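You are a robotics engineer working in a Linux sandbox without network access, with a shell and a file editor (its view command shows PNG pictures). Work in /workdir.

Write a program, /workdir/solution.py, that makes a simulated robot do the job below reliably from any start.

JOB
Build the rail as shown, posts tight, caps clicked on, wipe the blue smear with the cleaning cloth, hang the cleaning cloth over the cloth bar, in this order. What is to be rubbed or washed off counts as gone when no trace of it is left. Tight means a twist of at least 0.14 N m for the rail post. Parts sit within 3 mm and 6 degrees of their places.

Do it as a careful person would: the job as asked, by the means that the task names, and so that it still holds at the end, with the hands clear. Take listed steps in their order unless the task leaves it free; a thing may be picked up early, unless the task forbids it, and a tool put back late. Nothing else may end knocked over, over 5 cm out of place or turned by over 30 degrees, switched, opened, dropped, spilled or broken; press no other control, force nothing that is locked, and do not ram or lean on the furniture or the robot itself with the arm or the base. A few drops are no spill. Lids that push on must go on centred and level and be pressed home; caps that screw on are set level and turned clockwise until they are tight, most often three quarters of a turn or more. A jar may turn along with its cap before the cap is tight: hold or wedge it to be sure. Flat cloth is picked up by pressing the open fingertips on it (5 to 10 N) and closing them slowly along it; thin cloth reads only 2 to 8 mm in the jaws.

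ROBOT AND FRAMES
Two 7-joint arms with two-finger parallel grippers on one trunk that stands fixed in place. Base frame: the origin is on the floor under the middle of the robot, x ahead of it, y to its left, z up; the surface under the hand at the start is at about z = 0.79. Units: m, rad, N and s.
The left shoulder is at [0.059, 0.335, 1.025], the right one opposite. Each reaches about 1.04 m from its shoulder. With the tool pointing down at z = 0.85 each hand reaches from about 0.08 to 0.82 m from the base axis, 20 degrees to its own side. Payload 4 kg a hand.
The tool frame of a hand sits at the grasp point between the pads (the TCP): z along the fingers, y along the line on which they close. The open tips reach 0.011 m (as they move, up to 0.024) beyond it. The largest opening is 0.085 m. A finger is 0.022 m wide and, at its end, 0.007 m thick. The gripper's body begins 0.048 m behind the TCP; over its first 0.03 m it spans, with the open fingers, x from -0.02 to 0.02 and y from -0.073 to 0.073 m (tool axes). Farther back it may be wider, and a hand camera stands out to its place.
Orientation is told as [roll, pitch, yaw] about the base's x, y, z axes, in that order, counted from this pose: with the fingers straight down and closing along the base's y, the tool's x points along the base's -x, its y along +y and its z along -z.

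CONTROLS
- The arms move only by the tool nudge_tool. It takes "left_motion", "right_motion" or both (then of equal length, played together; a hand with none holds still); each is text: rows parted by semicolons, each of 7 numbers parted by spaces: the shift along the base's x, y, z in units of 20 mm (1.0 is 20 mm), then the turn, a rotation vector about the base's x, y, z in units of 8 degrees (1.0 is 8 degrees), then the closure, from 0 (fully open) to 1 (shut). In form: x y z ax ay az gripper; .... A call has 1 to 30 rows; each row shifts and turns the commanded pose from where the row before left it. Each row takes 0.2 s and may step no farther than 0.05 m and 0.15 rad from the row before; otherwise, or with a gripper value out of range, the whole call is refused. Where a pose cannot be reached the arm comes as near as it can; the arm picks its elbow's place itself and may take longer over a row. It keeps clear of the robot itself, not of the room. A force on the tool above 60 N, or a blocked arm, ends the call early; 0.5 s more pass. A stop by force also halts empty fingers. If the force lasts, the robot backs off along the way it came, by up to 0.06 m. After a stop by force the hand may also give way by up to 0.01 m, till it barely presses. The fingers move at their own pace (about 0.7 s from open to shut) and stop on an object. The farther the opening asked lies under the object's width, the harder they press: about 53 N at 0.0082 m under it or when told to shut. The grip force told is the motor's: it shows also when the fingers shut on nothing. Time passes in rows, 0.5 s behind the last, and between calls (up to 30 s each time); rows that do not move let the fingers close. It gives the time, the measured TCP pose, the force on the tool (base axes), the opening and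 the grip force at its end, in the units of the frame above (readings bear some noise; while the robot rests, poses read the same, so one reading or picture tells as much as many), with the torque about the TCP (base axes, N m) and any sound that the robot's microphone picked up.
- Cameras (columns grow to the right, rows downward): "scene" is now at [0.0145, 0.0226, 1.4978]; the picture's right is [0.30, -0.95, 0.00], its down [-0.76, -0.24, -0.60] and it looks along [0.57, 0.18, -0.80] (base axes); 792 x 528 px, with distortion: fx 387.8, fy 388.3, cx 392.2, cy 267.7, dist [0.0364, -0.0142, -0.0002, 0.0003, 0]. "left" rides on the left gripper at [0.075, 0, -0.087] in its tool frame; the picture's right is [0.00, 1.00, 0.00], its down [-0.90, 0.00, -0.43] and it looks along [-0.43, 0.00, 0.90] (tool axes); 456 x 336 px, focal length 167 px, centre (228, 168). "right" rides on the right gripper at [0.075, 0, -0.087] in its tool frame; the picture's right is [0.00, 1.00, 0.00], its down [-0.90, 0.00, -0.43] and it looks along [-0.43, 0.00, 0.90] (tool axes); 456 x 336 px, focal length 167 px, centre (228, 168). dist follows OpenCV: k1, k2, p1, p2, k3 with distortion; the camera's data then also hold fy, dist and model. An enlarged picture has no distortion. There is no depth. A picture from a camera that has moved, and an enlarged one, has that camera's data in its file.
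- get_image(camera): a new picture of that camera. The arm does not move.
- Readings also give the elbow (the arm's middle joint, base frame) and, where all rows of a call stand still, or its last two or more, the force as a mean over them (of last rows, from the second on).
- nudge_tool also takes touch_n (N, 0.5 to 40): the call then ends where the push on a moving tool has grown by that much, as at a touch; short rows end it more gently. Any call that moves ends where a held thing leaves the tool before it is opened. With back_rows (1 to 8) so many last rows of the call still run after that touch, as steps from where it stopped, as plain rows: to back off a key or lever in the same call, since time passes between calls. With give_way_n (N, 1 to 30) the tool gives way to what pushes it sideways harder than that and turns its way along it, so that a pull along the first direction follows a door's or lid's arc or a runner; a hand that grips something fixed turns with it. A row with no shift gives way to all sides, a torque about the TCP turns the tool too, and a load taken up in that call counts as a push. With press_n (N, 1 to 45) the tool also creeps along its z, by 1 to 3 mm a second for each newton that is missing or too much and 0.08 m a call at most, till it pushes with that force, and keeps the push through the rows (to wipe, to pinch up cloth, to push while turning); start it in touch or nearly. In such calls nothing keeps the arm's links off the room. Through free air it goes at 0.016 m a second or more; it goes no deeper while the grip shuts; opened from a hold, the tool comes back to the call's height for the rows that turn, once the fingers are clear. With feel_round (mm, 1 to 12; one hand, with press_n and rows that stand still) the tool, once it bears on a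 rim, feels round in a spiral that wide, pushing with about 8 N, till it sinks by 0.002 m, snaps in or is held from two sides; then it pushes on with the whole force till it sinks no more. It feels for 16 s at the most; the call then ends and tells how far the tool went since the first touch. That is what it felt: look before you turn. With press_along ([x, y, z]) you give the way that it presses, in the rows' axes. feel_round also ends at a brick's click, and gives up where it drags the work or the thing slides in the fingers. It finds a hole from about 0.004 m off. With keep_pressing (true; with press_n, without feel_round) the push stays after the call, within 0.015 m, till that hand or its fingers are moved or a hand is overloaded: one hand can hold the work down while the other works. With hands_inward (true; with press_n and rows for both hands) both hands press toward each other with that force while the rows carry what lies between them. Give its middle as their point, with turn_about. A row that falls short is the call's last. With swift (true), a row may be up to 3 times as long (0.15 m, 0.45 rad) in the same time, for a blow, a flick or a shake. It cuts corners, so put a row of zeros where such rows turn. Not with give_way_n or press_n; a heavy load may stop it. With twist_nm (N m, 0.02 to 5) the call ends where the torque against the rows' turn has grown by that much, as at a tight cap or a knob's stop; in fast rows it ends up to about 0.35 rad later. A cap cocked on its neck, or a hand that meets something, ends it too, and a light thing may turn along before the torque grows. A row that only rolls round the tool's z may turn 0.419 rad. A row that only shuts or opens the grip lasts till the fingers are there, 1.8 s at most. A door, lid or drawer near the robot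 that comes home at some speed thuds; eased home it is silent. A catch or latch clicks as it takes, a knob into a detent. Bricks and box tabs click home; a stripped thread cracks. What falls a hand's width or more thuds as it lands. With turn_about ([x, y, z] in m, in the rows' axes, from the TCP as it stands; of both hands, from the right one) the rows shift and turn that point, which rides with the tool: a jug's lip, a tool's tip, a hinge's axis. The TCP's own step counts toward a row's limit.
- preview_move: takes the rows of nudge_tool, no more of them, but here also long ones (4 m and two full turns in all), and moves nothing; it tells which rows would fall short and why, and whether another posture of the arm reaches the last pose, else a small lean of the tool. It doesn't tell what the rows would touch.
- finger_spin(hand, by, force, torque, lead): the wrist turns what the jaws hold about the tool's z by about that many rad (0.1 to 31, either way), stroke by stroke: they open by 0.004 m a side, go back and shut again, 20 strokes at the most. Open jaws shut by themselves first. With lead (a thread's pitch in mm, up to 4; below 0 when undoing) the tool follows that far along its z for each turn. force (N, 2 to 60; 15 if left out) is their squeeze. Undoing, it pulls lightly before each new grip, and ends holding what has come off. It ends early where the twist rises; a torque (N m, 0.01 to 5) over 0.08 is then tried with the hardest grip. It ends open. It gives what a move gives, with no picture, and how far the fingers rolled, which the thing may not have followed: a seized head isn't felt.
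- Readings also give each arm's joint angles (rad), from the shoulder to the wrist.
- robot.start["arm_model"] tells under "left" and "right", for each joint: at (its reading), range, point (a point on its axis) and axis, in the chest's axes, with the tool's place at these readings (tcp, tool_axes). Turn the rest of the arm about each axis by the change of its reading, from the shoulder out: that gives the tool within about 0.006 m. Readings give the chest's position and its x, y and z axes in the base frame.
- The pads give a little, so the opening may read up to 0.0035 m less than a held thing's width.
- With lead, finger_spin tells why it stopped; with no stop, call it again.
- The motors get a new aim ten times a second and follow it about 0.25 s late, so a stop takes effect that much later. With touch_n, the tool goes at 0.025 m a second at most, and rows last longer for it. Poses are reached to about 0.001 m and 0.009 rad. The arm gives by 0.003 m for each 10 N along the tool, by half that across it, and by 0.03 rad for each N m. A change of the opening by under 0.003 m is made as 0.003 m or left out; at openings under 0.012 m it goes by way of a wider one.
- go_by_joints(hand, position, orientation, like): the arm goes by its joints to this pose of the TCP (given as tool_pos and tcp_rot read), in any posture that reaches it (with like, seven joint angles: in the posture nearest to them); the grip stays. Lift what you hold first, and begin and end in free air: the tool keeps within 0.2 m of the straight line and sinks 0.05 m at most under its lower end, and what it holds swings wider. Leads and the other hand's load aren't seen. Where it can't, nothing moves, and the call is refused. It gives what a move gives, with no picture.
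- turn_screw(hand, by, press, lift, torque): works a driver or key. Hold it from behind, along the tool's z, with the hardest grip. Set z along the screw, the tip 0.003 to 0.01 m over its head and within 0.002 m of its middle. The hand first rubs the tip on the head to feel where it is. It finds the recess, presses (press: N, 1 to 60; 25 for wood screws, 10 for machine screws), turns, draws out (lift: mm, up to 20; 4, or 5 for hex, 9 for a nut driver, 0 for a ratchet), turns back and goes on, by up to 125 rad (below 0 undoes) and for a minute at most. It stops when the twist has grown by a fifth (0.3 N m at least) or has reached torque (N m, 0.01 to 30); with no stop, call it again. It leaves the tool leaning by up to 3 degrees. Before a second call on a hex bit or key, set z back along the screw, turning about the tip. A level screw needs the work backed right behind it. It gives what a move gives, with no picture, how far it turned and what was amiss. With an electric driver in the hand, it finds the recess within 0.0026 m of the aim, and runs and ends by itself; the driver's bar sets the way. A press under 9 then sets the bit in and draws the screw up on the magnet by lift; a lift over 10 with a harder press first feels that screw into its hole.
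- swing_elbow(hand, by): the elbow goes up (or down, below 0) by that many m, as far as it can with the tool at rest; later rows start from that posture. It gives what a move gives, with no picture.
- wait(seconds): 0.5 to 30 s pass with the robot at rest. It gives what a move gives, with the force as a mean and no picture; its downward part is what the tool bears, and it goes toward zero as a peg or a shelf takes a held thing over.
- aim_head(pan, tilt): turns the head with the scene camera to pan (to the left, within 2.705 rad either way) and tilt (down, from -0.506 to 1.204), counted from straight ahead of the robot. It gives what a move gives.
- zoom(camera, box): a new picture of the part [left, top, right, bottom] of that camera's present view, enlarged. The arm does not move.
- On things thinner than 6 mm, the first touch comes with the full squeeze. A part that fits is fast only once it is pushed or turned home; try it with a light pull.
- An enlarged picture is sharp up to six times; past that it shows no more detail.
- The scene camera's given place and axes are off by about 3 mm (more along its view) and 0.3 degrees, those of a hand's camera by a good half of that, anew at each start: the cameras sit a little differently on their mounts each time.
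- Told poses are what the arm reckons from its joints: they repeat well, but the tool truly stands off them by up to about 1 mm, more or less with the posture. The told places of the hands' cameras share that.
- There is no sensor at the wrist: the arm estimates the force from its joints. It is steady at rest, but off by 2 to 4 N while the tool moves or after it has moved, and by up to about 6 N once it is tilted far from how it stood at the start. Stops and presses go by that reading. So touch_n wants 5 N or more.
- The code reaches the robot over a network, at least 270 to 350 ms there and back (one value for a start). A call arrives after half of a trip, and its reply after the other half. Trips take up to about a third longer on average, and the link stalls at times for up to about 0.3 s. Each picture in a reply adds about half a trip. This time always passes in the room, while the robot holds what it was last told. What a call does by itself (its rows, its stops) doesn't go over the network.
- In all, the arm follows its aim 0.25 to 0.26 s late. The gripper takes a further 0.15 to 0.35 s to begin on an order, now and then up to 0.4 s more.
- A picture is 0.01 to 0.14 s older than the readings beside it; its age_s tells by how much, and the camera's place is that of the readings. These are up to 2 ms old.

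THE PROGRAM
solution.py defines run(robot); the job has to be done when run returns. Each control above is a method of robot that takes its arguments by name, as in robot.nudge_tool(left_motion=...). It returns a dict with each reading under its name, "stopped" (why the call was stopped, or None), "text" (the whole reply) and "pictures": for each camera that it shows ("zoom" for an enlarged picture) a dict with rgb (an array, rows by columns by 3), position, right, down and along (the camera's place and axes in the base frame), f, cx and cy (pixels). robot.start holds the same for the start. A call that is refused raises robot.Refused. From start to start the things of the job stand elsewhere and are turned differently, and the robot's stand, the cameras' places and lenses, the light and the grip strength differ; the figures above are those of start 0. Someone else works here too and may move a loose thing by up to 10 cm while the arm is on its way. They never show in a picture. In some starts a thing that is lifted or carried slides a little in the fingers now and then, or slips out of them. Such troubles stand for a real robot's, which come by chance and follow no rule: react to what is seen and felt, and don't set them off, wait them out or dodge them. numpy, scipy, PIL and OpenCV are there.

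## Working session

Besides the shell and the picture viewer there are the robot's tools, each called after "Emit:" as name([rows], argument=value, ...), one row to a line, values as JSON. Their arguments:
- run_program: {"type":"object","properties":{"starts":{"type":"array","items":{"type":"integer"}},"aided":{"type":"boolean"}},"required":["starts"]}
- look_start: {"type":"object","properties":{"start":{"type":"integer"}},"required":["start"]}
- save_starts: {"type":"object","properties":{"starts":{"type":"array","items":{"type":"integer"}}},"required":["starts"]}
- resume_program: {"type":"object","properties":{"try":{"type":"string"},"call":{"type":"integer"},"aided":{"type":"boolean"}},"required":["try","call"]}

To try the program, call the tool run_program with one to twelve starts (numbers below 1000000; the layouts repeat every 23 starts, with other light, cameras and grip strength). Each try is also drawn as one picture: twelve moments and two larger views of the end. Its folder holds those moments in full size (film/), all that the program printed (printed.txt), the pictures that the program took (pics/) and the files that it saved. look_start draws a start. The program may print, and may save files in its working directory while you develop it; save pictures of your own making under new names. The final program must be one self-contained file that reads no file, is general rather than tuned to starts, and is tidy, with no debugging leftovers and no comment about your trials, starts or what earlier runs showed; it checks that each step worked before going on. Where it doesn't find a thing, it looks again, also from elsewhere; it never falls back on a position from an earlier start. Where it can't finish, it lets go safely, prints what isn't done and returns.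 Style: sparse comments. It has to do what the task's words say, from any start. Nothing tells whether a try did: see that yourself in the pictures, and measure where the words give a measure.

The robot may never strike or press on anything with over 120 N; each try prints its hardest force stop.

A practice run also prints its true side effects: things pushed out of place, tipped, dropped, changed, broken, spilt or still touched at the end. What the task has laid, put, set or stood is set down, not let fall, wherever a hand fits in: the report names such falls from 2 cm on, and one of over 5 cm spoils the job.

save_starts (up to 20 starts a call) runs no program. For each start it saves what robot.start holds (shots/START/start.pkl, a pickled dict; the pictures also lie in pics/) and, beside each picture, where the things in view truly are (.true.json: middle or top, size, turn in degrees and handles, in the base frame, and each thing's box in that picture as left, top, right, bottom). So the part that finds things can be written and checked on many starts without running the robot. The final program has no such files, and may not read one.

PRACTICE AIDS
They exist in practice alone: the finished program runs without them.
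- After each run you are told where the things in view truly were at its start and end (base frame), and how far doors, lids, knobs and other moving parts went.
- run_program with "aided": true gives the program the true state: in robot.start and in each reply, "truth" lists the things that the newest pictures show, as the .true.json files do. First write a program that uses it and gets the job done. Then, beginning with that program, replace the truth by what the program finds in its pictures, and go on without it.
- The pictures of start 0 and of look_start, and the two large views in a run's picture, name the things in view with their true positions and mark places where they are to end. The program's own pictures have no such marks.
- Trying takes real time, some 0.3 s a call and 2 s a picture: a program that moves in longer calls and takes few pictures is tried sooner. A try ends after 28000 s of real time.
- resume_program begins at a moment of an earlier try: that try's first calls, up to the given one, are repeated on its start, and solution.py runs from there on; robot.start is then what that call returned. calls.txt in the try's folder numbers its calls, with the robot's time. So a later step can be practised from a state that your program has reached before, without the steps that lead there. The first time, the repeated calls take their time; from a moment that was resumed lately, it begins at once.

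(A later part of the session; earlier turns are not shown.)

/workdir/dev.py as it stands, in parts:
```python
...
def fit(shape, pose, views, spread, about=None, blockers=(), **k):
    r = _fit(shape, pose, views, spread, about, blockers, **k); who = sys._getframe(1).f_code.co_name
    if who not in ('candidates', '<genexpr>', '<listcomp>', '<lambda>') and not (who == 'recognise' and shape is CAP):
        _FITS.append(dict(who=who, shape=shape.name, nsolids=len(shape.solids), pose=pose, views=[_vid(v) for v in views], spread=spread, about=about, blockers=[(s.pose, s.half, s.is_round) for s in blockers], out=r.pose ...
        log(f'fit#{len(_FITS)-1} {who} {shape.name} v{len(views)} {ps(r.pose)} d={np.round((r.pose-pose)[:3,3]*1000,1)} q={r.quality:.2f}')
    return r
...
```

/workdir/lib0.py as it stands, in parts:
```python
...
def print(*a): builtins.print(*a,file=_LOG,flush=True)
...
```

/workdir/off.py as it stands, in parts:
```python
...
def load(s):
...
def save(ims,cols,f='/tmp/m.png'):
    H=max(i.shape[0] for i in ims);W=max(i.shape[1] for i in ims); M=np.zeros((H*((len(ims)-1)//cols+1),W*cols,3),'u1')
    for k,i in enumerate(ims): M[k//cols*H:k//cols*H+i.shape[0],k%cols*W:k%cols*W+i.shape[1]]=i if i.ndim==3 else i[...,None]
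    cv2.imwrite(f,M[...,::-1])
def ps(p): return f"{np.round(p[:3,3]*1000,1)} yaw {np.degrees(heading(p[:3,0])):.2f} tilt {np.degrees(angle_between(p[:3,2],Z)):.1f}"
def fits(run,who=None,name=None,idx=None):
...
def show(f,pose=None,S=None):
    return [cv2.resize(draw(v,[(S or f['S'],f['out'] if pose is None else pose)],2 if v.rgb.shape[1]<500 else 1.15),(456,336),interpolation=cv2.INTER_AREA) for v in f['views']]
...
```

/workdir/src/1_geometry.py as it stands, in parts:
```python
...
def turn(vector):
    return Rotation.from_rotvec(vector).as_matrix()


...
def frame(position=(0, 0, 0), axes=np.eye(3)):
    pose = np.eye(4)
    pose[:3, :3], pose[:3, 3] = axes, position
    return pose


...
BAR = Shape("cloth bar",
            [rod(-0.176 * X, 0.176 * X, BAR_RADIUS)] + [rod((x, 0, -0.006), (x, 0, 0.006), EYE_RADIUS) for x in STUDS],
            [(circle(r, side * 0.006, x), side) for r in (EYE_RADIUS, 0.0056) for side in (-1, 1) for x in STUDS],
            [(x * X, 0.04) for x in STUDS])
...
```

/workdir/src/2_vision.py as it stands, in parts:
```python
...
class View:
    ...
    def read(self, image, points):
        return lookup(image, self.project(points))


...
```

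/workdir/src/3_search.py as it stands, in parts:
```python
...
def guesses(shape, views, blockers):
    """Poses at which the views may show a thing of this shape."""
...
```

View /tmp/m.png

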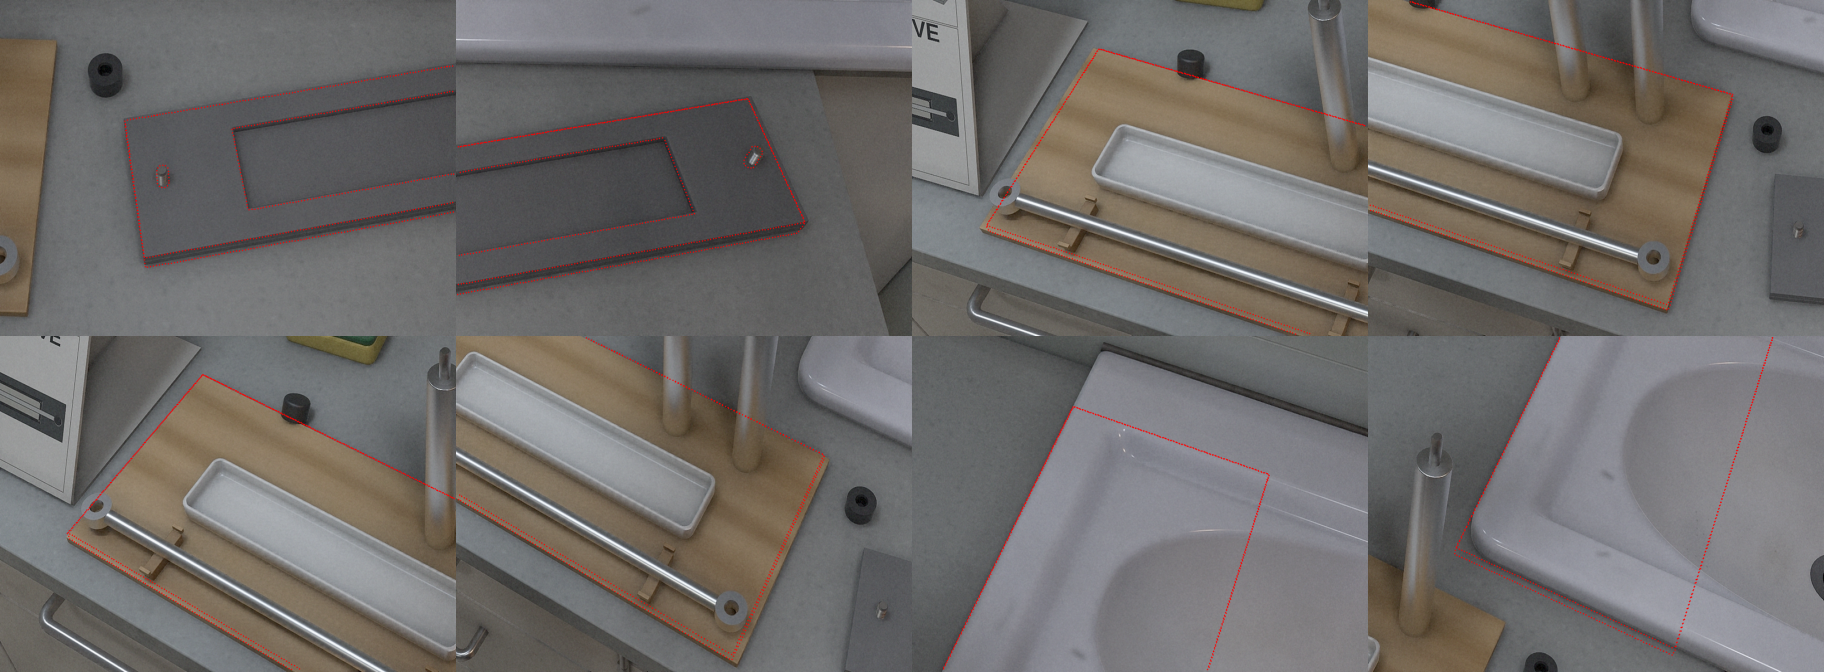

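```bash
cd /workdir; cat > /tmp/a.py <<'E'
exec(open('/workdir/off.py').read())
for run in ['020_start%d'%s for s in (1,2,3,5,17,11)]:
  for f in fits(run,who=['find_flat']):
    if f['i']>30: break
    out=[]
    for sp in [(0.005,0.005,0.005,0.004,0.004,0.02),(0.008,0.008,0.008,0.006,0.006,0.02)]:
        r=fit(f['S'],f['pose'],f['views'],sp); out.append(f"{ps(r.pose)} q={r.quality:.2f} s={r.support:.2f}")
    print(run[-2:],f['i'],f['shape'][:6],'%.2f'%f['q'],*out)
E
python3 /tmp/a.py
```

```text
t1 0 rail f 0.49 [398.4 -58.5 785.6] yaw -86.20 tilt 0.3 q=0.51 s=0.66 [398.3 -58.6 785.7] yaw -86.19 tilt 0.4 q=0.51 s=0.66
t1 1 parts  0.41 [386.9 412.8 784.1] yaw -88.46 tilt 0.2 q=0.62 s=0.63 [387.  412.9 783.9] yaw -88.46 tilt 0.2 q=0.62 s=0.63
t1 30 rail f 0.61 [400.2 -63.  791.5] yaw -86.38 tilt 0.1 q=0.61 s=0.62 [400.2 -63.  791.6] yaw -86.35 tilt 0.2 q=0.61 s=0.62
t2 0 rail f 0.42 [ 418.8 -120.5  786.2] yaw -93.68 tilt 0.0 q=0.46 s=0.67 [ 418.8 -120.5  786.1] yaw -93.67 tilt 0.0 q=0.46 s=0.67
t2 1 parts  0.45 [402.5 358.2 785.2] yaw -90.10 tilt 0.1 q=0.61 s=0.62 [402.7 358.3 784.9] yaw -90.09 tilt 0.1 q=0.61 s=0.62
t3 0 rail f 0.49 [ 451.8 -105.7  794. ] yaw -70.70 tilt 0.2 q=0.62 s=0.67 [ 451.9 -105.7  793.8] yaw -70.73 tilt 0.3 q=0.63 s=0.67
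t3 1 parts  0.57 [459.2 352.5 793.9] yaw -87.89 tilt 0.3 q=0.60 s=0.61 [459.2 352.5 793.9] yaw -87.89 tilt 0.3 q=0.60 s=0.61
t5 0 rail f 0.63 [ 457.7 -128.1  793.4] yaw -82.88 tilt 0.1 q=0.70 s=0.71 [ 457.8 -128.1  793.3] yaw -82.91 tilt 0.2 q=0.71 s=0.71
t5 1 parts  0.62 [450.7 354.3 792.1] yaw -89.94 tilt 0.2 q=0.63 s=0.64 [450.7 354.3 792.2] yaw -89.94 tilt 0.2 q=0.63 s=0.64
17 0 rail f 0.50 [506.8  52.4 788.1] yaw -80.52 tilt 0.1 q=0.51 s=0.64 [506.8  52.4 788.1] yaw -80.53 tilt 0.2 q=0.51 s=0.64
17 1 parts  0.57 [482.2 508.5 788.7] yaw -88.44 tilt 0.2 q=0.58 s=0.59 [482.4 508.6 788.5] yaw -88.43 tilt 0.2 q=0.57 s=0.59
11 0 rail f 0.40 [ 413.3 -150.8  795.5] yaw -78.61 tilt 0.3 q=0.65 s=0.65 [ 413.4 -150.8  795.3] yaw -78.64 tilt 0.4 q=0.65 s=0.66
11 1 rail f 0.37 [375.8 325.4 783.1] yaw -90.37 tilt 0.4 q=0.43 s=0.47 [375.4 325.4 783.4] yaw -90.36 tilt 0.7 q=0.42 s=0.48
11 2 rail f 0.42 [435.8 321.5 789.1] yaw -90.47 tilt 0.3 q=0.43 s=0.46 [435.9 321.6 789. ] yaw -90.47 tilt 0.3 q=0.43 s=0.47
11 3 parts  0.39 [741.1  87.  785.6] yaw -179.65 tilt 0.0 q=0.45 s=0.47 [741.   87.1 785.5] yaw -179.65 tilt 0.1 q=0.45 s=0.47
11 4 parts  0.28 [641.6 -25.6 793.5] yaw -89.68 tilt 0.1 q=0.29 s=0.36 [641.8 -25.6 793.5] yaw -89.66 tilt 0.1 q=0.28 s=0.35
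11 5 parts  0.38 [ 634.  -462.8  782.2] yaw -90.16 tilt 0.2 q=0.38 s=0.40 [ 635.2 -464.9  780.4] yaw -90.10 tilt 0.2 q=0.39 s=0.40
11 6 rail f 0.55 [ 412.2 -150.9  795.1] yaw -78.61 tilt 0.3 q=0.64 s=0.64 [ 412.2 -150.9  795.1] yaw -78.62 tilt 0.4 q=0.64 s=0.64
11 7 parts  0.31 [740.   86.1 785.1] yaw -179.65 tilt 0.1 q=0.46 s=0.47 [739.7  86.1 785.2] yaw -179.64 tilt 0.2 q=0.46 s=0.47
11 8 parts  0.26 [630.3 -24.6 785.3] yaw -89.76 tilt 0.1 q=0.28 s=0.35 [630.2 -24.6 785.1] yaw -89.72 tilt 0.2 q=0.28 s=0.35
11 9 parts  0.39 [386.1 320.  797.9] yaw -90.35 tilt 0.2 q=0.60 s=0.61 [386.1 320.  797.9] yaw -90.34 tilt 0.3 q=0.61 s=0.61
11 10 rail f 0.37 [ 413.4 -150.6  795.2] yaw -78.64 tilt 0.3 q=0.65 s=0.65 [ 413.6 -150.7  795. ] yaw -78.67 tilt 0.4 q=0.65 s=0.65
11 11 rail f 0.37 [375.8 325.4 783.7] yaw -90.34 tilt 0.4 q=0.42 s=0.48 [375.5 325.4 783.8] yaw -90.32 tilt 0.7 q=0.42 s=0.49
11 12 rail f 0.42 [436.  321.7 789.2] yaw -90.47 tilt 0.2 q=0.43 s=0.47 [436.1 321.8 789.1] yaw -90.46 tilt 0.3 q=0.43 s=0.47
11 13 parts  0.43 [741.5  87.  785.5] yaw -179.70 tilt 0.1 q=0.47 s=0.48 [741.6  87.2 785.1] yaw -179.71 tilt 0.1 q=0.47 s=0.48
11 14 rail f 0.50 [ 411.4 -151.4  794.7] yaw -78.59 tilt 0.3 q=0.64 s=0.66 [ 411.3 -151.4  794.8] yaw -78.59 tilt 0.3 q=0.64 s=0.66
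11 15 parts  0.31 [385.3 319.3 797.7] yaw -90.34 tilt 0.2 q=0.57 s=0.59 [385.3 319.3 797.7] yaw -90.33 tilt 0.3 q=0.57 s=0.59
11 16 parts  0.26 [629.4 -27.5 793.6] yaw -89.75 tilt 0.1 q=0.26 s=0.34 [629.  -27.6 794.1] yaw -89.71 tilt 0.2 q=0.26 s=0.34
11 17 parts  0.43 [739.6  85.  783.9] yaw -179.68 tilt 0.1 q=0.44 s=0.48 [739.6  85.  783.8] yaw -179.68 tilt 0.2 q=0.44 s=0.48
11 26 rail f 0.20 [750.3 563.2 791.6] yaw -134.65 tilt 0.0 q=0.20 s=0.24 [760.  553.6 791.7] yaw -135.52 tilt 0.1 q=0.19 s=0.22
11 27 rail f 0.22 [635.6 727.1 789.9] yaw -10.10 tilt 0.1 q=0.22 s=0.22 [636.  724.4 789. ] yaw -8.80 tilt 0.1 q=0.23 s=0.23
11 28 rail f 0.38 [514.4 322.  790.6] yaw -134.08 tilt 0.1 q=0.39 s=0.55 [514.4 321.5 791.3] yaw -133.98 tilt 0.2 q=0.41 s=0.56
11 30 rail f 0.19 [761.8 556.  787.7] yaw -135.40 tilt 0.2 q=0.19 s=0.23 [764.2 556.9 785.6] yaw -134.68 tilt 0.2 q=0.19 s=0.24
```

```bash
cd /workdir; for s in 1 3 2 5 17; do echo == $s; grep -n "SETBACK\|heard\|left the" runs/020_start$s/log.txt | cut -c1-150; done
```

```text
== 1
86:[99 151s]  SETBACK the drip tray did not slide onto its seat
114:[123 175s]  SETBACK the drip tray did not slide onto its seat
138:[143 194s]  SETBACK the drip tray did not slide onto its seat
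142:[144 198s]  SETBACK the drip tray can't be set down as it is held
146:[145 200s]  SETBACK the drip tray can't be set down as it is held
177:[177 254s]  SETBACK the rail is not where it was
372:[367 743s]  ! stopped in row 6 (left hand): the held thing left the tool; the commanded pose is now the measured one
373:[367 743s]  SETBACK stopped in row 6 (left hand): the held thing left the tool; the commanded pose is now the measured one
412:[415 807s]  ! stopped in row 6 (left hand): the held thing left the tool; the commanded pose is now the measured one
413:[415 807s]  SETBACK stopped in row 6 (left hand): the held thing left the tool; the commanded pose is now the measured one
513:[504 949s]  SETBACK the end cap is not where it was
577:[554 1034s]  ! heard: snap
666:[620 1145s]  ! heard: snap
== 3
315:[322 712s]  SETBACK the end cap can't be set down as it is held
319:[323 714s]  SETBACK the end cap can't be set down as it is held
323:[324 715s]  SETBACK the end cap can't be set down as it is held
327:[325 717s]  SETBACK the end cap can't be set down as it is held
331:[326 719s]  SETBACK the end cap can't be set down as it is held
403:[380 811s]  ! heard: snap
500:[457 932s]  ! heard: snap
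551:[495 1010s]   SETBACK the cleaning cloth is not where it was
559:[500 1016s]   SETBACK the cleaning cloth is not where it was
567:[505 1022s]   SETBACK the cleaning cloth is not where it was
575:[510 1028s]   SETBACK the cleaning cloth is not where it was
583:[515 1036s]   SETBACK the cleaning cloth is not where it was
591:[520 1045s]   SETBACK the cleaning cloth is not where it was
599:[525 1051s]   SETBACK the cleaning cloth is not where it was
602:[526 1054s] SETBACK the cleaning cloth is not where it was
== 2
337:[327 701s]  ! heard: snap
397:[371 766s]  ! heard: snap
== 5
341:[331 714s]  ! heard: snap
404:[378 781s]  ! heard: snap
== 17
347:[337 706s]  ! heard: snap
413:[387 778s]  ! heard: snap
```

```bash
cd /workdir; sed -n 58,215p runs/020_start1/log.txt | sed 's/ q\[[^]]*\]//' | cut -c1-175
```

```text
[74 119s]  fit#8 pick drip tray v3 (385.2 408.9 797.0 yaw -88.7 tilt 0.5) d=[ 0.2  0.4 -0. ] q=0.59
[75 124s]  ~ nudge l (383.9 494.4 825.9 yaw -88.5 tilt 162.9) F[2.3 1.  1.4] w0.0703 g0.0 e[0.25 0.34 1.4 ] {'touch_n': 9.0}
[76 125s]  ~ nudge l (384.2 493.9 824.9 yaw -88.6 tilt 162.9) F[1.5 0.3 0.8] w0.0703 g0.1 e[0.25 0.34 1.4 ] 
[77 126s]  ~ nudge l (382.7 494.9 824.7 yaw -88.5 tilt 162.9) F[ 2.3  1.2 -0.3] w0.0703 g0.0 e[0.25 0.34 1.4 ] 
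[78 127s]  ~ nudge l (384.1 494.7 825.0 yaw -88.6 tilt 162.9) F[ 1.8  1.  -0.5] w0.0703 g0.1 e[0.25 0.34 1.4 ] 
[79 128s]  ~ nudge l (383.1 494.9 824.8 yaw -88.6 tilt 162.9) F[1.  0.8 0.2] w0.0703 g0.1 e[0.25 0.34 1.4 ] 
[80 130s]  ~ nudge l (383.2 494.8 825.0 yaw -88.6 tilt 162.9) F[1.  0.4 1. ] w0.0540 g20.2 e[0.25 0.34 1.4 ] 
[81 132s]  ~ nudge l (383.0 494.5 860.0 yaw -88.5 tilt 162.8) F[ 0.8  0.3 -2.6] w0.0540 g20.0 e[0.22 0.34 1.41] 
[81 132s] insert drip tray
[82 138s]  ~ nudge l (395.1 22.0 854.4 yaw -86.3 tilt 163.1) F[-1.1 -0.1 -0.6] w0.0540 g20.0 e[0.24 0.12 1.34] 
[84 138s]  fit#9 track_rail rail foot v1 (401.0 -64.2 790.0 yaw -86.4 tilt 0.0) d=[ 0.1 -0.6  0. ] q=0.78
[86 138s]  fit#10 measure_hold drip tray v3 (400.5 -64.4 827.5 yaw -86.5 tilt 0.4) d=[ 0.  -0.5  0.7] q=0.56
[86 138s]  misfit 0.0110
[86 138s]   -> [(395.4 22.0 836.5 yaw -86.2 tilt 162.7) [[-0.0003 -0.0002  0.0176] [-0.0006 -0.0002  0.0193]]] cpu 0.0
[87 142s]  ~ nudge l (394.9 21.8 835.3 yaw -86.3 tilt 162.5) F[ 0.7 -0.5  3.3] w0.0540 g20.1 e[0.24 0.11 1.33] 
[89 142s]  fit#11 track_rail rail foot v1 (400.8 -66.2 790.0 yaw -86.4 tilt 0.0) d=[-0.2 -2.   0. ] q=0.74
[91 142s]  fit#12 measure_hold drip tray v3 (400.2 -64.4 808.0 yaw -86.5 tilt 0.2) d=[-0.1 -0.1  0.6] q=0.54
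[91 142s]  misfit 0.0110
[91 142s]   -> [(395.2 20.0 835.9 yaw -86.2 tilt 162.7) [[-0.0003  0.0019 -0.0005] [-0.0009  0.0018 -0.0015]]] cpu 0.0
[92 145s]  ~ nudge l (395.6 19.8 836.2 yaw -86.3 tilt 162.5) F[ 0.2 -0.9  2.3] w0.0540 g20.9 e[0.24 0.11 1.33] 
[93 146s]  ~ nudge l (395.5 20.3 836.2 yaw -85.8 tilt 162.9) F[ 0.4 -0.5  2.2] w0.0540 g20.4 e[0.24 0.11 1.34] 
[94 147s]  ~ nudge l (395.5 20.3 836.3 yaw -86.3 tilt 162.8) F[ 0.6 -1.2  1.7] w0.0540 g20.7 e[0.24 0.11 1.34] 
[95 151s]  ~ nudge l (395.3 20.4 827.1 yaw -86.1 tilt 163.0) F[ 2.3 -0.6  2.6] w0.0540 g20.6 e[0.24 0.11 1.33] {'touch_n': 6.0}
[95 151s]  ! stopped in row 14 (left hand): the force on the tool changed by as much as was asked; the commanded pose now lies on the row's line, as far along as t
[97 151s]  fit#13 track_rail rail foot v1 (401.3 -68.5 790.0 yaw -86.4 tilt 0.0) d=[ 0.5 -2.3  0. ] q=0.67
[99 151s]  fit#14 measure_hold drip tray v3 (401.1 -66.6 801.8 yaw -86.5 tilt 1.3) d=[ 0.1 -0.7  1.2] q=0.54
[99 151s]  misfit
[99 151s]   -> [(395.6 17.9 825.2 yaw -86.1 tilt 161.8) [[ 0.      0.0019  0.001 ] [-0.0005  0.002   0.0065]]] cpu 0.0
[99 151s]  SETBACK the drip tray did not slide onto its seat
[99 151s] recover
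[100 155s]  ~ nudge l (395.2 20.5 857.2 yaw -86.2 tilt 162.6) F[-0.2 -0.9  0.2] w0.0540 g19.9 e[0.24 0.12 1.34] 
[100 155s] insert drip tray
[101 156s]  ~ nudge l (395.7 17.7 852.6 yaw -86.0 tilt 162.0) F[ 0.5 -0.4  2.1] w0.0540 g20.3 e[0.24 0.11 1.34] 
[103 156s]  fit#15 track_rail rail foot v1 (401.3 -69.6 790.0 yaw -86.5 tilt 0.0) d=[ 0. -1.  0.] q=0.75
[105 156s]  fit#16 measure_hold drip tray v3 (401.5 -68.6 826.1 yaw -86.3 tilt 0.7) d=[-0.1  0.3  0.3] q=0.55
[105 156s]  misfit 0.0110
[105 156s]   -> [(395.7 16.4 836.5 yaw -86.1 tilt 161.3) [[-0.0002  0.001   0.0156] [ 0.0006  0.001   0.0186]]] cpu 0.0
[106 160s]  ~ nudge l (395.5 16.3 836.6 yaw -86.0 tilt 161.4) F[-1.1 -1.4  2.2] w0.0540 g20.0 e[0.25 0.11 1.33] 
[108 160s]  fit#17 track_rail rail foot v1 (401.4 -71.7 790.0 yaw -86.4 tilt 0.0) d=[ 0.1 -2.1  0. ] q=0.62
[110 160s]  fit#18 measure_hold drip tray v3 (401.3 -69.7 809.7 yaw -86.3 tilt 0.3) d=[ 0.1 -0.   0.6] q=0.54
[110 160s]  misfit 0.0110
[110 160s]   -> [(395.7 14.3 835.9 yaw -86.1 tilt 161.3) [[-0.0004  0.0019  0.0007] [ 0.0003  0.002   0.0008]]] cpu 0.0
[111 164s]  ~ nudge l (395.7 14.2 836.7 yaw -86.4 tilt 161.3) F[-0.5 -1.4  3. ] w0.0540 g20.4 e[0.24 0.1  1.33] 
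[112 165s]  ~ nudge l (396.0 13.2 834.9 yaw -85.9 tilt 161.2) F[-0.1 -0.9  2.3] w0.0540 g20.2 e[0.24 0.1  1.33] 
[113 166s]  ~ nudge l (396.0 13.5 836.2 yaw -85.9 tilt 161.2) F[ 0.1 -1.1  1.7] w0.0540 g20.1 e[0.24 0.1  1.33] 
[114 167s]  ~ nudge l (395.7 14.2 835.8 yaw -86.0 tilt 161.7) F[ 0.9 -0.2  1.9] w0.0540 g19.6 e[0.25 0.1  1.33] 
[115 168s]  ~ nudge l (395.4 14.2 836.1 yaw -86.5 tilt 161.6) F[ 0.2 -0.9  1.5] w0.0540 g20.4 e[0.25 0.11 1.33] 
[116 169s]  ~ nudge l (395.7 13.1 836.2 yaw -86.4 tilt 160.8) F[ 0.3 -0.3  1.1] w0.0540 g20.2 e[0.24 0.1  1.33] 
[117 170s]  ~ nudge l (395.8 13.5 836.0 yaw -85.8 tilt 161.4) F[ 0.5 -0.3  2.1] w0.0540 g19.8 e[0.24 0.1  1.33] 
[118 171s]  ~ nudge l (396.0 13.4 835.9 yaw -86.0 tilt 161.3) F[ 0.6 -0.4  2.2] w0.0540 g20.4 e[0.25 0.1  1.33] 
[119 175s]  ~ nudge l (395.9 13.5 826.7 yaw -86.0 tilt 161.6) F[ 1.9 -0.8  1.8] w0.0540 g20.9 e[0.25 0.1  1.32] {'touch_n': 6.0}
[119 175s]  ! stopped in row 15 (left hand): the force on the tool changed by as much as was asked; the commanded pose now lies on the row's line, as far along as t
[121 175s]  fit#19 track_rail rail foot v1 (401.4 -71.1 790.0 yaw -86.4 tilt 0.0) d=[0.  0.7 0. ] q=0.67
[123 175s]  fit#20 measure_hold drip tray v3 (401.7 -72.9 801.6 yaw -86.2 tilt 1.3) d=[-0.2 -0.3  1.4] q=0.54
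[123 175s]  misfit
[123 175s]   -> [(395.8 14.8 825.0 yaw -86.1 tilt 160.3) [[-0.0002 -0.0019  0.0007] [ 0.0007 -0.0018  0.0066]]] cpu 0.0
[123 175s]  SETBACK the drip tray did not slide onto its seat
[123 175s] recover
[124 179s]  ~ nudge l (395.5 13.5 857.0 yaw -86.0 tilt 161.3) F[1.3 0.9 0.6] w0.0540 g20.2 e[0.24 0.11 1.34] 
[124 179s] insert drip tray
[125 180s]  ~ nudge l (396.6 14.4 852.9 yaw -86.1 tilt 160.3) F[ 0.9 -0.4  1. ] w0.0540 g20.6 e[0.24 0.11 1.33] 
[127 180s]  fit#21 track_rail rail foot v1 (401.4 -71.6 790.0 yaw -86.4 tilt 0.0) d=[-0.  -0.6  0. ] q=0.73
[129 180s]  fit#22 measure_hold drip tray v3 (401.7 -71.0 825.9 yaw -86.5 tilt 0.2) d=[-0.4  0.5  0. ] q=0.54
[129 180s]  misfit 0.0110
[129 180s]   -> [(396.2 13.7 836.2 yaw -86.1 tilt 160.1) [[0.0005 0.0007 0.0166] [0.0002 0.0006 0.0172]]] cpu 0.0
[130 184s]  ~ nudge l (395.3 14.5 836.2 yaw -86.2 tilt 160.3) F[-0.2  1.2  0.4] w0.0540 g20.5 e[0.25 0.1  1.33] 
[132 184s]  fit#23 track_rail rail foot v1 (401.4 -74.3 790.0 yaw -86.4 tilt 0.0) d=[-0.  -2.7  0. ] q=0.62
[134 184s]  fit#24 measure_hold drip tray v3 (400.8 -71.6 809.9 yaw -86.5 tilt 0.2) d=[ 0.6 -0.7  0.7] q=0.53
[134 184s]  misfit 0.0110
[134 184s]   -> [(395.8 11.7 835.5 yaw -86.2 tilt 160.2) [[-0.0003  0.0028  0.0006] [-0.0008  0.0027  0.0011]]] cpu 0.0
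[135 188s]  ~ nudge l (395.8 11.6 835.2 yaw -86.3 tilt 160.3) F[1.2 1.4 0.3] w0.0540 g20.1 e[0.25 0.1  1.32] 
[136 189s]  ~ nudge l (397.0 11.6 835.5 yaw -86.3 tilt 160.3) F[ 0.7  1.6 -0.6] w0.0540 g20.1 e[0.25 0.1  1.32] 
[137 190s]  ~ nudge l (396.4 12.9 835.2 yaw -86.2 tilt 160.1) F[ 1.2  0.6 -0.1] w0.0540 g20.4 e[0.25 0.1  1.32] 
[138 191s]  ~ nudge l (396.5 12.9 836.0 yaw -86.1 tilt 160.1) F[ 1.6 -0.3 -0.5] w0.0540 g20.8 e[0.25 0.1  1.32] 
[139 194s]  ~ nudge l (396.8 13.0 826.9 yaw -86.2 tilt 160.2) F[ 1.6 -0.5  2.8] w0.0540 g20.3 e[0.25 0.1  1.32] {'touch_n': 6.0}
[139 194s]  ! stopped in row 13 (left hand): the force on the tool changed by as much as was asked; the commanded pose now lies on the row's line, as far along as t
[141 194s]  fit#25 track_rail rail foot v1 (401.7 -77.2 790.0 yaw -86.4 tilt 0.0) d=[ 0.3 -2.8  0. ] q=0.65
[143 194s]  fit#26 measure_hold drip tray v3 (402.3 -73.1 802.1 yaw -86.4 tilt 1.2) d=[-0.  -0.1  1.6] q=0.54
[143 194s]  misfit
[143 194s]   -> [(396.2 8.5 824.5 yaw -86.2 tilt 159.1) [[0.0006 0.004  0.0015] [0.0006 0.004  0.0068]]] cpu 0.0
[143 194s]  SETBACK the drip tray did not slide onto its seat
[143 194s] recover
[144 198s]  ~ nudge l (396.4 13.2 857.5 yaw -86.1 tilt 160.2) F[-0.1  1.   0.3] w0.0540 g20.5 e[0.24 0.11 1.33] 
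[144 198s] insert drip tray
[144 198s]  SETBACK the drip tray can't be set down as it is held
[144 198s] recover
[145 200s]  ~ nudge l (396.6 13.3 887.2 yaw -86.1 tilt 160.2) F[0.6 0.6 0.8] w0.0540 g20.3 e[0.24 0.12 1.34] 
[145 200s] insert drip tray
[145 200s]  SETBACK the drip tray can't be set down as it is held
[145 200s] recover
[146 202s]  ~ nudge l (396.5 13.3 917.0 yaw -86.1 tilt 160.2) F[ 1.  -0.4 -0.8] w0.0540 g20.1 e[0.23 0.13 1.35] 
[146 202s] set_down [[0.0000 (385.0 408.5 797.0 yaw -88.7 tilt 0.5)] [0.0000 (385.0 408.5 797.0 yaw 91.3 tilt 0.5)]]
[147 207s]  ~ nudge l (383.9 493.8 854.6 yaw -88.5 tilt 159.0) F[-0.2 -1.   3. ] w0.0540 g20.3 e[0.23 0.32 1.41] 
[148 211s]  ~ nudge l (383.5 494.0 824.3 yaw -88.4 tilt 159.1) F[1.4 0.  5.2] w0.0540 g20.3 e[0.26 0.32 1.4 ] {'touch_n': 6.0}
[148 211s]  let_go
[149 213s]   ~ nudge l (383.4 494.0 824.3 yaw -88.4 tilt 159.1) F[ 2.2 -0.4  1.1] w0.0703 g0.0 e[0.26 0.32 1.4 ] 
[150 215s]   ~ nudge l (383.7 475.4 868.7 yaw -88.4 tilt 159.1) F[1.1 0.1 1.3] w0.0703 g0.3 e[0.21 0.32 1.42] 
[150 215s] locate drip tray
[150 215s]  inspect drip tray (385.7 408.2 797.8 yaw -88.5 tilt 0.5)
[153 219s]   ~ nudge l (386.4 488.1 1090.6 yaw -66.6 tilt 179.7) F[ 1.1 -2.6  1. ] w0.0703 g0.1 e[0.11 0.35 1.44] 
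[156 225s]   ~ nudge l (176.4 528.7 1090.0 yaw 58.7 tilt 179.5) F[0.4 0.6 1.9] w0.0703 g0.0 e[-0.02  0.29  1.43] 
[158 225s]   fit#27 recognise drip tray v6 (385.5 409.2 796.9 yaw -88.5 tilt 0.6) q=0.59
[158 225s]   -> True cpu 0.8
[158 225s] pick drip tray
[158 225s]  plan_grip left drip tray (385.5 409.2 796.9 yaw -88.5 tilt 0.6)
[158 225s]   -> [3.5156 (383.3 499.1 825.4 yaw 91.5 tilt 180.0)] cpu 0.6
[159 231s]  ~ nudge l (383.8 499.3 874.6 yaw 91.4 tilt 179.7) F[1.3 1.9 0.7] w0.0703 g0.1 e[0.2  0.39 1.42] 
[163 231s]  fit#28 pick drip tray v4 (385.5 409.7 796.9 yaw -88.4 tilt 0.6) d=[-0.   0.6  0. ] q=0.46
[164 236s]  ~ nudge l (382.5 499.5 825.6 yaw 91.3 tilt 179.8) F[ 1.6 -0.6  3.5] w0.0703 g0.1 e[0.24 0.41 1.4 ] {'touch_n': 9.0}
[165 237s]  ~ nudge l (384.0 499.9 825.9 yaw 91.3 tilt 179.8) F[ 1.  -0.4  3. ] w0.0703 g0.0 e[0.24 0.41 1.4 ] 
[166 238s]  ~ nudge l (382.6 499.5 824.9 yaw 91.3 tilt 179.8) F[1.8 0.5 3.1] w0.0703 g0.0 e[0.24 0.41 1.4 ] 
[167 240s]  ~ nudge l (383.3 499.6 825.4 yaw 91.3 tilt 179.8) F[-0.3  0.5  2.7] w0.0703 g0.0 e[0.24 0.41 1.4 ] 
[168 242s]  ~ nudge l (383.1 499.5 825.3 yaw 91.3 tilt 179.8) F[-0.5  0.8  2.8] w0.0540 g20.2 e[0.24 0.41 1.4 ] 
[169 244s]  ~ nudge l (383.5 500.3 860.3 yaw 91.3 tilt 179.8) F[1.2 0.  0.8] w0.0540 g20.1 e[0.22 0.39 1.41] 
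[169 244s] insert drip tray
[170 252s]  ~ nudge l (378.1 -64.3 914.3 yaw -52.2 tilt 179.3) F[1.9 0.4 2.2] w0.0540 g20.2 e[0.28 0.2  1.36] 
[171 254s]  ~ nudge l (406.6 -168.6 854.4 yaw -86.6 tilt 179.4) F[-0.9  0.8  0. ] w0.0540 g20.2 e[0.33 0.12 1.26] 
[174 254s]  fit#29 track_rail rail foot v1 (401.3 -71.4 790.0 yaw -86.4 tilt 0.0) d=[-0.4  5.8  0. ] q=0.20
[177 254s]  fit#30 find_flat rail foot v2 (400.4 -62.9 790.0 yaw -86.4 tilt 0.0) d=[-0.1  0.6  0. ] q=0.61
[177 254s]  SETBACK the rail is not where it was
[177 254s] recover
[178 260s]  ~ nudge l (406.7 -168.2 884.7 yaw -86.5 tilt 179.3) F[0.1 1.3 1.1] w0.0540 g19.7 e[0.33 0.12 1.28] 
[178 260s] insert drip tray
[179 261s]  ~ nudge l (406.7 -152.1 853.9 yaw -86.5 tilt 179.3) F[-2.1 -1.7  3.6] w0.0540 g19.9 e[0.33 0.13 1.28] 
[182 261s]  fit#31 track_rail rail foot v1 (401.0 -64.3 790.0 yaw -86.4 tilt 0.0) d=[ 0.6 -1.3  0. ] q=0.40
[184 261s]  fit#32 measure_hold drip tray v4 (400.7 -60.1 826.1 yaw 93.5 tilt 0.8) d=[-0.3  2.3  0.3] q=0.60
[184 261s]  misfit 0.0110
[184 261s]   -> [(406.8 -156.3 836.8 yaw -86.4 tilt 179.7) [[-0.0006  0.0042  0.0172] [-0.0001  0.0042  0.017 ]]] cpu 0.0
[185 265s]  ~ nudge l (406.5 -157.0 836.7 yaw -86.4 tilt 179.8) F[-0.6 -0.4  2.1] w0.0540 g20.3 e[0.33 0.12 1.27] 
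[188 265s]  fit#33 track_rail rail foot v1 (401.0 -63.6 790.0 yaw -86.4 tilt 0.0) d=[0.  0.6 0. ] q=0.45
[190 265s]  fit#34 measure_hold drip tray v4 (400.7 -64.8 808.7 yaw 93.5 tilt 0.3) d=[-0.1  0.2  0. ] q=0.59
[190 265s]  misfit 0.0110
[190 265s]   -> [(406.8 -155.9 836.7 yaw -86.4 tilt 179.5) [[-0.0004 -0.0011  0.0001] [-0.0004 -0.0011 -0.0006]]] cpu 0.0
[191 269s]  ~ nudge l (406.3 -155.5 836.8 yaw -86.4 tilt 179.3) F[ 0.9 -1.3  0.8] w0.0540 g20.6 e[0.34 0.13 1.27] 
[192 270s]  ~ nudge l (406.7 -157.4 837.0 yaw -86.5 tilt 179.2) F[ 0.5 -0.4  0. ] w0.0540 g20.7 e[0.34 0.12 1.27] 
[193 272s]  ~ nudge l (407.0 -156.1 836.6 yaw -86.4 tilt 179.7) F[0.  0.3 0.4] w0.0540 g20.3 e[0.34 0.12 1.27] 
[194 273s]  ~ nudge l (407.7 -156.4 837.5 yaw -86.4 tilt 179.5) F[ 0.6  1.6 -0.3] w0.0540 g20.6 e[0.34 0.12 1.27] 
[195 274s]  ~ nudge l (406.3 -157.1 835.8 yaw -86.4 tilt 179.6) F[1.2 2.1 0.2] w0.0540 g20.3 e[0.34 0.12 1.27] 
[196 275s]  ~ nudge l (406.5 -156.9 836.8 yaw -86.4 tilt 179.6) F[1.8 1.8 0.7] w0.0540 g20.1 e[0.34 0.13 1.27] 
[197 279s]  ~ nudge l (407.3 -155.9 825.6 yaw -86.5 tilt 179.8) F[1.1 0.8 2.6] w0.0540 g19.7 e[0.34 0.12 1.26] {'touch_n': 6.0}
[197 279s]  ! stopped in row 18 (left hand): the force on the tool changed by as much as was asked; the commanded pose now lies on the row's line, as far along as t
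[200 279s]  fit#35 track_rail rail foot v1 (401.2 -63.2 790.0 yaw -86.4 tilt 0.0) d=[0.1 0.5 0. ] q=0.64
[202 279s]  fit#36 measure_hold drip tray v4 (401.7 -63.7 797.3 yaw 93.5 tilt 0.5) d=[ 0.1  0.  -0.2] q=0.53
[202 279s]  misfit
[202 279s]   -> [(406.6 -155.5 825.8 yaw -86.5 tilt 179.4) [[ 0.0005 -0.0005  0.    ] [ 0.0007 -0.0005 -0.0015]]] cpu 0.0
[202 279s]  let_go
[203 283s]   ~ nudge l (407.3 -156.2 825.6 yaw -86.5 tilt 179.5) F[ 0.5 -0.4  2. ] w0.0703 g0.1 e[0.34 0.12 1.26] 
[204 285s]   ~ nudge l (406.4 -157.1 875.5 yaw -86.5 tilt 179.6) F[ 0.3  0.3 -0.1] w0.0703 g0.0 e[0.33 0.13 1.28] 
[204 285s] locate rail post
[204 285s]  inspect rail post (447.4 271.7 798.0 yaw -88.4 tilt 0.0)
[207 290s]   ~ nudge l (447.3 112.0 1090.8 yaw -29.5 tilt 179.6) F[ 0.  -1.4 -0.4] w0.0703 g0.0 e[0.21 0.31 1.42] 
[210 293s]   ~ nudge l (378.1 311.7 1089.6 yaw -4.5 tilt 179.8) F[-0.1 -1.7  3. ] w0.0703 g0.0 e[0.07 0.34 1.44] 
[212 293s]   fit#37 recognise rail post v6 (452.6 269.2 797.7 yaw -88.4 tilt 0.2) q=0.71
[212 293s]   -> True cpu 0.6
[212 293s] pick rail post
[212 293s]  plan_grip left rail post (452.6 269.2 797.7 yaw -88.4 tilt 0.2)
[212 293s]   -> [1.0697 (449.6 270.2 971.0 yaw -15.0 tilt 168.5)] cpu 0.8
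[213 297s]  ~ nudge l (379.0 311.7 1089.6 yaw -4.5 tilt 179.7) F[ 0.3 -0.6  2.6] w0.0413 g0.1 e[0.07 0.34 1.44] 
```

```bash
cd /workdir; cat > /tmp/a.py <<'E'
exec(open('/workdir/off.py').read())
ims=[]
for f in fits('020_start1',idx=[9,11,13,17,25,29,31,35]):
    ims+=show(f); print(f['i'],f['q'])
save(ims,4)
E
python3 /tmp/a.py; sed -n 52,58p runs/020_start1/log.txt | cut -c1-250;  grep -A1 "candidates" runs/020_start1/log.txt | head -8| cut -c1-300
```

```text
9 0.7768545217854751
11 0.7409065387393
13 0.6653083798067703
17 0.6206001608652588
25 0.651418326896214
29 0.19642527615035446
31 0.4023086997465574
35 0.642144302698454
[69 110s]   -> True cpu 0.8
[69 110s] pick drip tray
[69 110s]  plan_grip left drip tray (385.0 408.5 797.0 yaw -88.7 tilt 0.5)
[69 110s]   -> [3.7995 (383.1 494.2 824.9 yaw -88.7 tilt 162.8)] cpu 0.8
[70 114s]  ~ nudge l (265.9 617.0 1090.2 yaw 8.2 tilt 179.8) F[ 0.9 -0.2  2. ] w0.0703 g0.1 q[-0.4  0.1  0.7  1.6 -0.1  1.4  0.9] e[0.1  0.35 1.44] 
[71 119s]  ~ nudge l (383.0 479.3 872.8 yaw -89.0 tilt 162.6) F[1.2 0.4 1.8] w0.0703 g0.0 q[0.  0.3 0.3 2.2 0.4 0.6 1.5] e[0.21 0.33 1.42] 
[74 119s]  fit#8 pick drip tray v3 (385.2 408.9 797.0 yaw -88.7 tilt 0.5) d=[ 0.2  0.4 -0. ] q=0.59
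[60 92s] candidates drip tray [. . . .]
[60 92s]  -> [(386.0 409.2 795.9 yaw -88.7 tilt 0.5) q=0.55 (388.7 -62.0 806.0 yaw -86.2 tilt 1.0) q=0.45 (383.3 -271.5 798.1 yaw 179.8 tilt 0.1) q=0.33] cpu 1.1
[60 92s] candidates cloth bar [. . . .]
[60 92s]  -> [(355.1 404.9 812.6 yaw -99.3 tilt 0.6) q=0.32 (284.8 402.7 807.9 yaw -77.5 tilt 1.6) q=0.30 (323.1 408.7 802.4 yaw -88.8 tilt 0.3) q=0.27] cpu 2.7
[60 92s] candidates end cap [. . . .]
[60 92s]  -> [(494.1 426.2 803.0 yaw 0.5 tilt 13.5) q=0.76 (494.8 550.0 804.0 yaw 0.0 tilt 0.7) q=0.48 (636.4 -49.7 803.4 yaw 0.0 tilt 0.5) q=0.41] cpu 0.6
[60 92s] candidates end cap [. . . .]
[60 92s]  -> [(494.8 550.0 804.0 yaw 0.0 tilt 0.7) q=0.48 (636.4 -49.7 803.4 yaw 0.0 tilt 0.5) q=0.41] cpu 0.6
```

View /tmp/m.png

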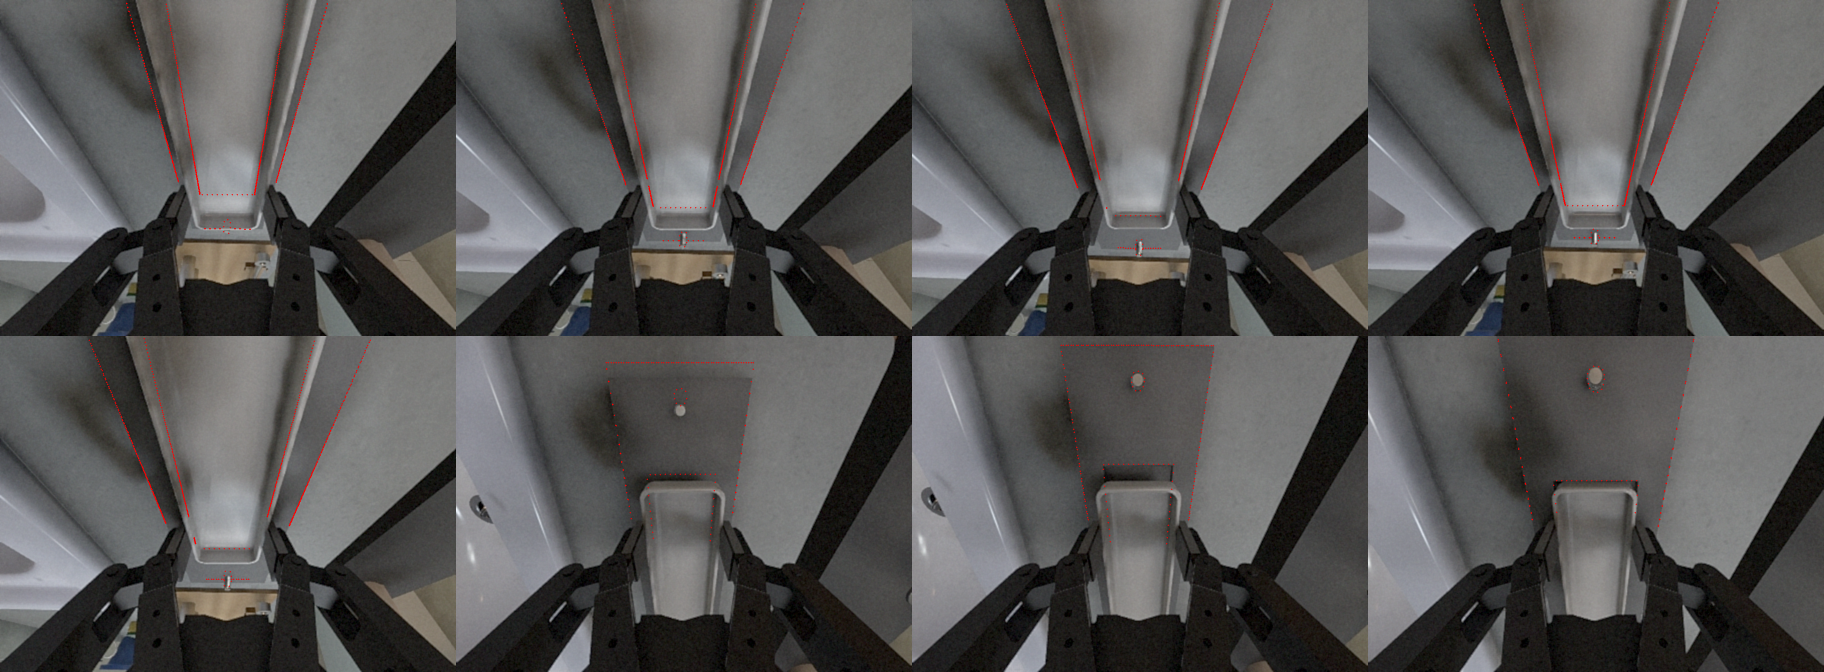

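```bash
cd /workdir; cat > /tmp/a.py <<'E'
exec(open('/workdir/off.py').read())
def truths(s):
    t=json.load(open(f'/workdir/shots/{s%23}/pics/000_scene.true.json')); return t if isinstance(t,list) else t.get('things',t)
ims=[]
for s in (1,2,3,5,17,11):
  f=next(fits(f'020_start{s}',who=['candidates'],name=['cloth bar']))
  t=[k for k in truths(s) if k['name']=='cloth bar'][0]; T=frame(t['centre'],turn(np.radians(t['yaw'])*Z))
  r=fit(BAR,T,f['views'],(0.004,0.004,0.004,0.02,0.02,0.02),blockers=f['blockers'])
  print(s,'truth',ps(T),'->',ps(r.pose),'%.2f %.2f'%(r.quality,r.support))
  for g in guesses(BAR,f['views'],f['blockers']):
    r=fit(BAR,g,f['views'],(0.004,0.004,0.004,0.02,0.02,0.02),blockers=f['blockers'])
    print('   ',ps(g),'->',ps(r.pose),'%.2f %.2f'%(r.quality,r.support))
  if s in(1,11): ims+=show(f,T)
save(ims,4)
E
python3 /tmp/a.py
```

```text
1 truth [321. 407. 814.] yaw -89.00 tilt 0.0 -> [320.4 405.7 807.5] yaw -88.98 tilt 0.3 0.35 0.45
    [321.5 407.5 814. ] yaw -88.79 tilt 0.0 -> [323.1 408.7 802.4] yaw -88.77 tilt 0.3 0.27 0.50
    [355.5 405.5 814. ] yaw -99.18 tilt 0.0 -> [355.1 404.9 812.6] yaw -99.33 tilt 0.6 0.32 0.38
    [373.5 401.5 814. ] yaw -104.95 tilt 0.0 -> [372.1 401.4 815.9] yaw -104.72 tilt 0.4 0.28 0.33
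    [407.5 383.5 801. ] yaw -117.65 tilt 0.0 -> [408.2 385.  805.8] yaw -117.58 tilt 0.3 0.27 0.34
    [283.5 401.5 801. ] yaw -78.40 tilt 0.0 -> [284.8 402.7 807.9] yaw -77.46 tilt 1.6 0.30 0.35
    [565.5 727.5 801. ] yaw -111.88 tilt 0.0 -> [567.3 725.7 805.3] yaw -112.49 tilt 1.5 0.22 0.26
2 truth [330. 360. 814.] yaw -90.00 tilt 0.0 -> [331.6 361.8 802.5] yaw -90.02 tilt 0.1 0.29 0.51
    [329.5 359.5 814. ] yaw -89.94 tilt 0.0 -> [328.8 358.5 807.7] yaw -90.18 tilt 0.4 0.31 0.44
    [299.5 357.5 814. ] yaw -80.71 tilt 0.0 -> [298.  357.3 815. ] yaw -80.26 tilt 0.2 0.29 0.33
    [455.5 311.5 814. ] yaw -132.66 tilt 0.0 -> [455.5 310.9 812.9] yaw -132.62 tilt 0.5 0.23 0.30
    [473.5 265.5 801. ] yaw -92.25 tilt 0.0 -> [472.7 266.3 803.3] yaw -92.53 tilt 0.9 0.23 0.26
    [583.5 313.5 801. ] yaw -131.51 tilt 0.0 -> [586.6 312.6 802.8] yaw -131.87 tilt 1.0 0.23 0.29
    [331.5 367.5 801. ] yaw -87.63 tilt 0.0 -> [331.5 362.8 801.3] yaw -89.98 tilt 0.1 0.30 0.51
3 truth [388. 354. 814.] yaw -88.00 tilt 0.0 -> [388.6 352.  806.5] yaw -88.13 tilt 0.2 0.30 0.44
    [387.5 353.5 814. ] yaw -87.63 tilt 0.0 -> [388.5 351.9 806.5] yaw -88.10 tilt 0.2 0.29 0.44
    [531.5  41.5 814. ] yaw -42.61 tilt 0.0 -> [531.2  41.2 814.5] yaw -42.70 tilt 0.1 0.26 0.34
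    [453.5  -8.5 814. ] yaw -71.47 tilt 0.0 -> [452.1  -9.4 814. ] yaw -72.03 tilt 0.1 0.32 0.38
    [537.5  43.5 801. ] yaw -42.61 tilt 0.0 -> [538.2  45.5 802.4] yaw -42.00 tilt 0.5 0.24 0.31
    [521.5 311.5 801. ] yaw -130.35 tilt 0.0 -> [519.3 312.4 801.6] yaw -130.04 tilt 0.8 0.22 0.28
    [549.5 561.5 801. ] yaw -86.48 tilt 0.0 -> [549.6 561.  800.9] yaw -87.11 tilt 0.5 0.33 0.37
5 truth [380. 360. 814.] yaw -90.00 tilt 0.0 -> [379.9 358.8 806.7] yaw -90.24 tilt 0.4 0.31 0.47
    [379.5 361.5 814. ] yaw -89.94 tilt 0.0 -> [379.8 359.  806.7] yaw -90.25 tilt 0.4 0.31 0.46
    [505.5 311.5 814. ] yaw -132.66 tilt 0.0 -> [505.6 311.2 812.9] yaw -132.65 tilt 0.4 0.23 0.30
    [349.5 357.5 814. ] yaw -80.71 tilt 0.0 -> [354.6 358.7 815.4] yaw -82.23 tilt 0.5 0.29 0.32
    [421.5 373.5 801. ] yaw -76.09 tilt 0.0 -> [420.4 373.3 803.5] yaw -76.13 tilt 0.6 0.35 0.40
    [377.5 369.5 801. ] yaw -14.90 tilt 0.0 -> [381.  370.6 804.9] yaw -15.29 tilt 0.1 0.21 0.28
    [379.5 281.5 801. ] yaw -167.30 tilt 0.0 -> [379.1 281.4 802.6] yaw -167.49 tilt 0.3 0.23 0.29
17 truth [419. 508. 814.] yaw -88.00 tilt 0.0 -> [420.3 508.2 811.9] yaw -88.38 tilt 0.2 0.41 0.44
    [419.5 507.5 814. ] yaw -88.79 tilt 0.0 -> [420.3 508.1 812. ] yaw -88.42 tilt 0.2 0.41 0.44
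    [467.5 501.5 814. ] yaw -103.80 tilt 0.0 -> [467.9 501.8 813.7] yaw -103.82 tilt 0.2 0.29 0.35
    [327.5 161.5 814. ] yaw -121.12 tilt 0.0 -> [329.2 160.9 816.7] yaw -120.46 tilt 0.8 0.24 0.30
    [433.5 507.5 801. ] yaw -93.41 tilt 0.0 -> [421.6 507.3 800.4] yaw -89.84 tilt 0.9 0.38 0.41
    [455.5 137.5 801. ] yaw -79.55 tilt 0.0 -> [454.3 138.5 797.6] yaw -79.84 tilt 0.8 0.44 0.46
    [545.5 461.5 801. ] yaw -131.51 tilt 0.0 -> [545.8 460.  802.3] yaw -131.75 tilt 0.6 0.27 0.33
11 truth [317. 315. 814.] yaw -91.00 tilt 0.0 -> [315.7 311.2 806.5] yaw -90.65 tilt 0.2 0.26 0.45
    [317.5 315.5 814. ] yaw -91.10 tilt 0.0 -> [318.5 316.1 801.2] yaw -90.67 tilt 0.3 0.24 0.51
    [341.5 313.5 814. ] yaw -98.03 tilt 0.0 -> [343.4 313.3 814.6] yaw -98.83 tilt 0.2 0.28 0.32
    [345.5 -54.5 814. ] yaw -80.71 tilt 0.0 -> [340.7 -54.7 812.8] yaw -81.92 tilt 0.5 0.31 0.36
    [ 433.5 -114.5  801. ] yaw -95.72 tilt 0.0 -> [ 431.4 -114.3  800.1] yaw -96.32 tilt 0.3 0.34 0.42
    [525.5 241.5 801. ] yaw -113.03 tilt 0.0 -> [526.6 241.1 800.6] yaw -113.61 tilt 0.1 0.22 0.28
    [325.5 207.5 801. ] yaw -47.22 tilt 0.0 -> [325.7 207.1 800.1] yaw -47.23 tilt 0.2 0.24 0.28
```

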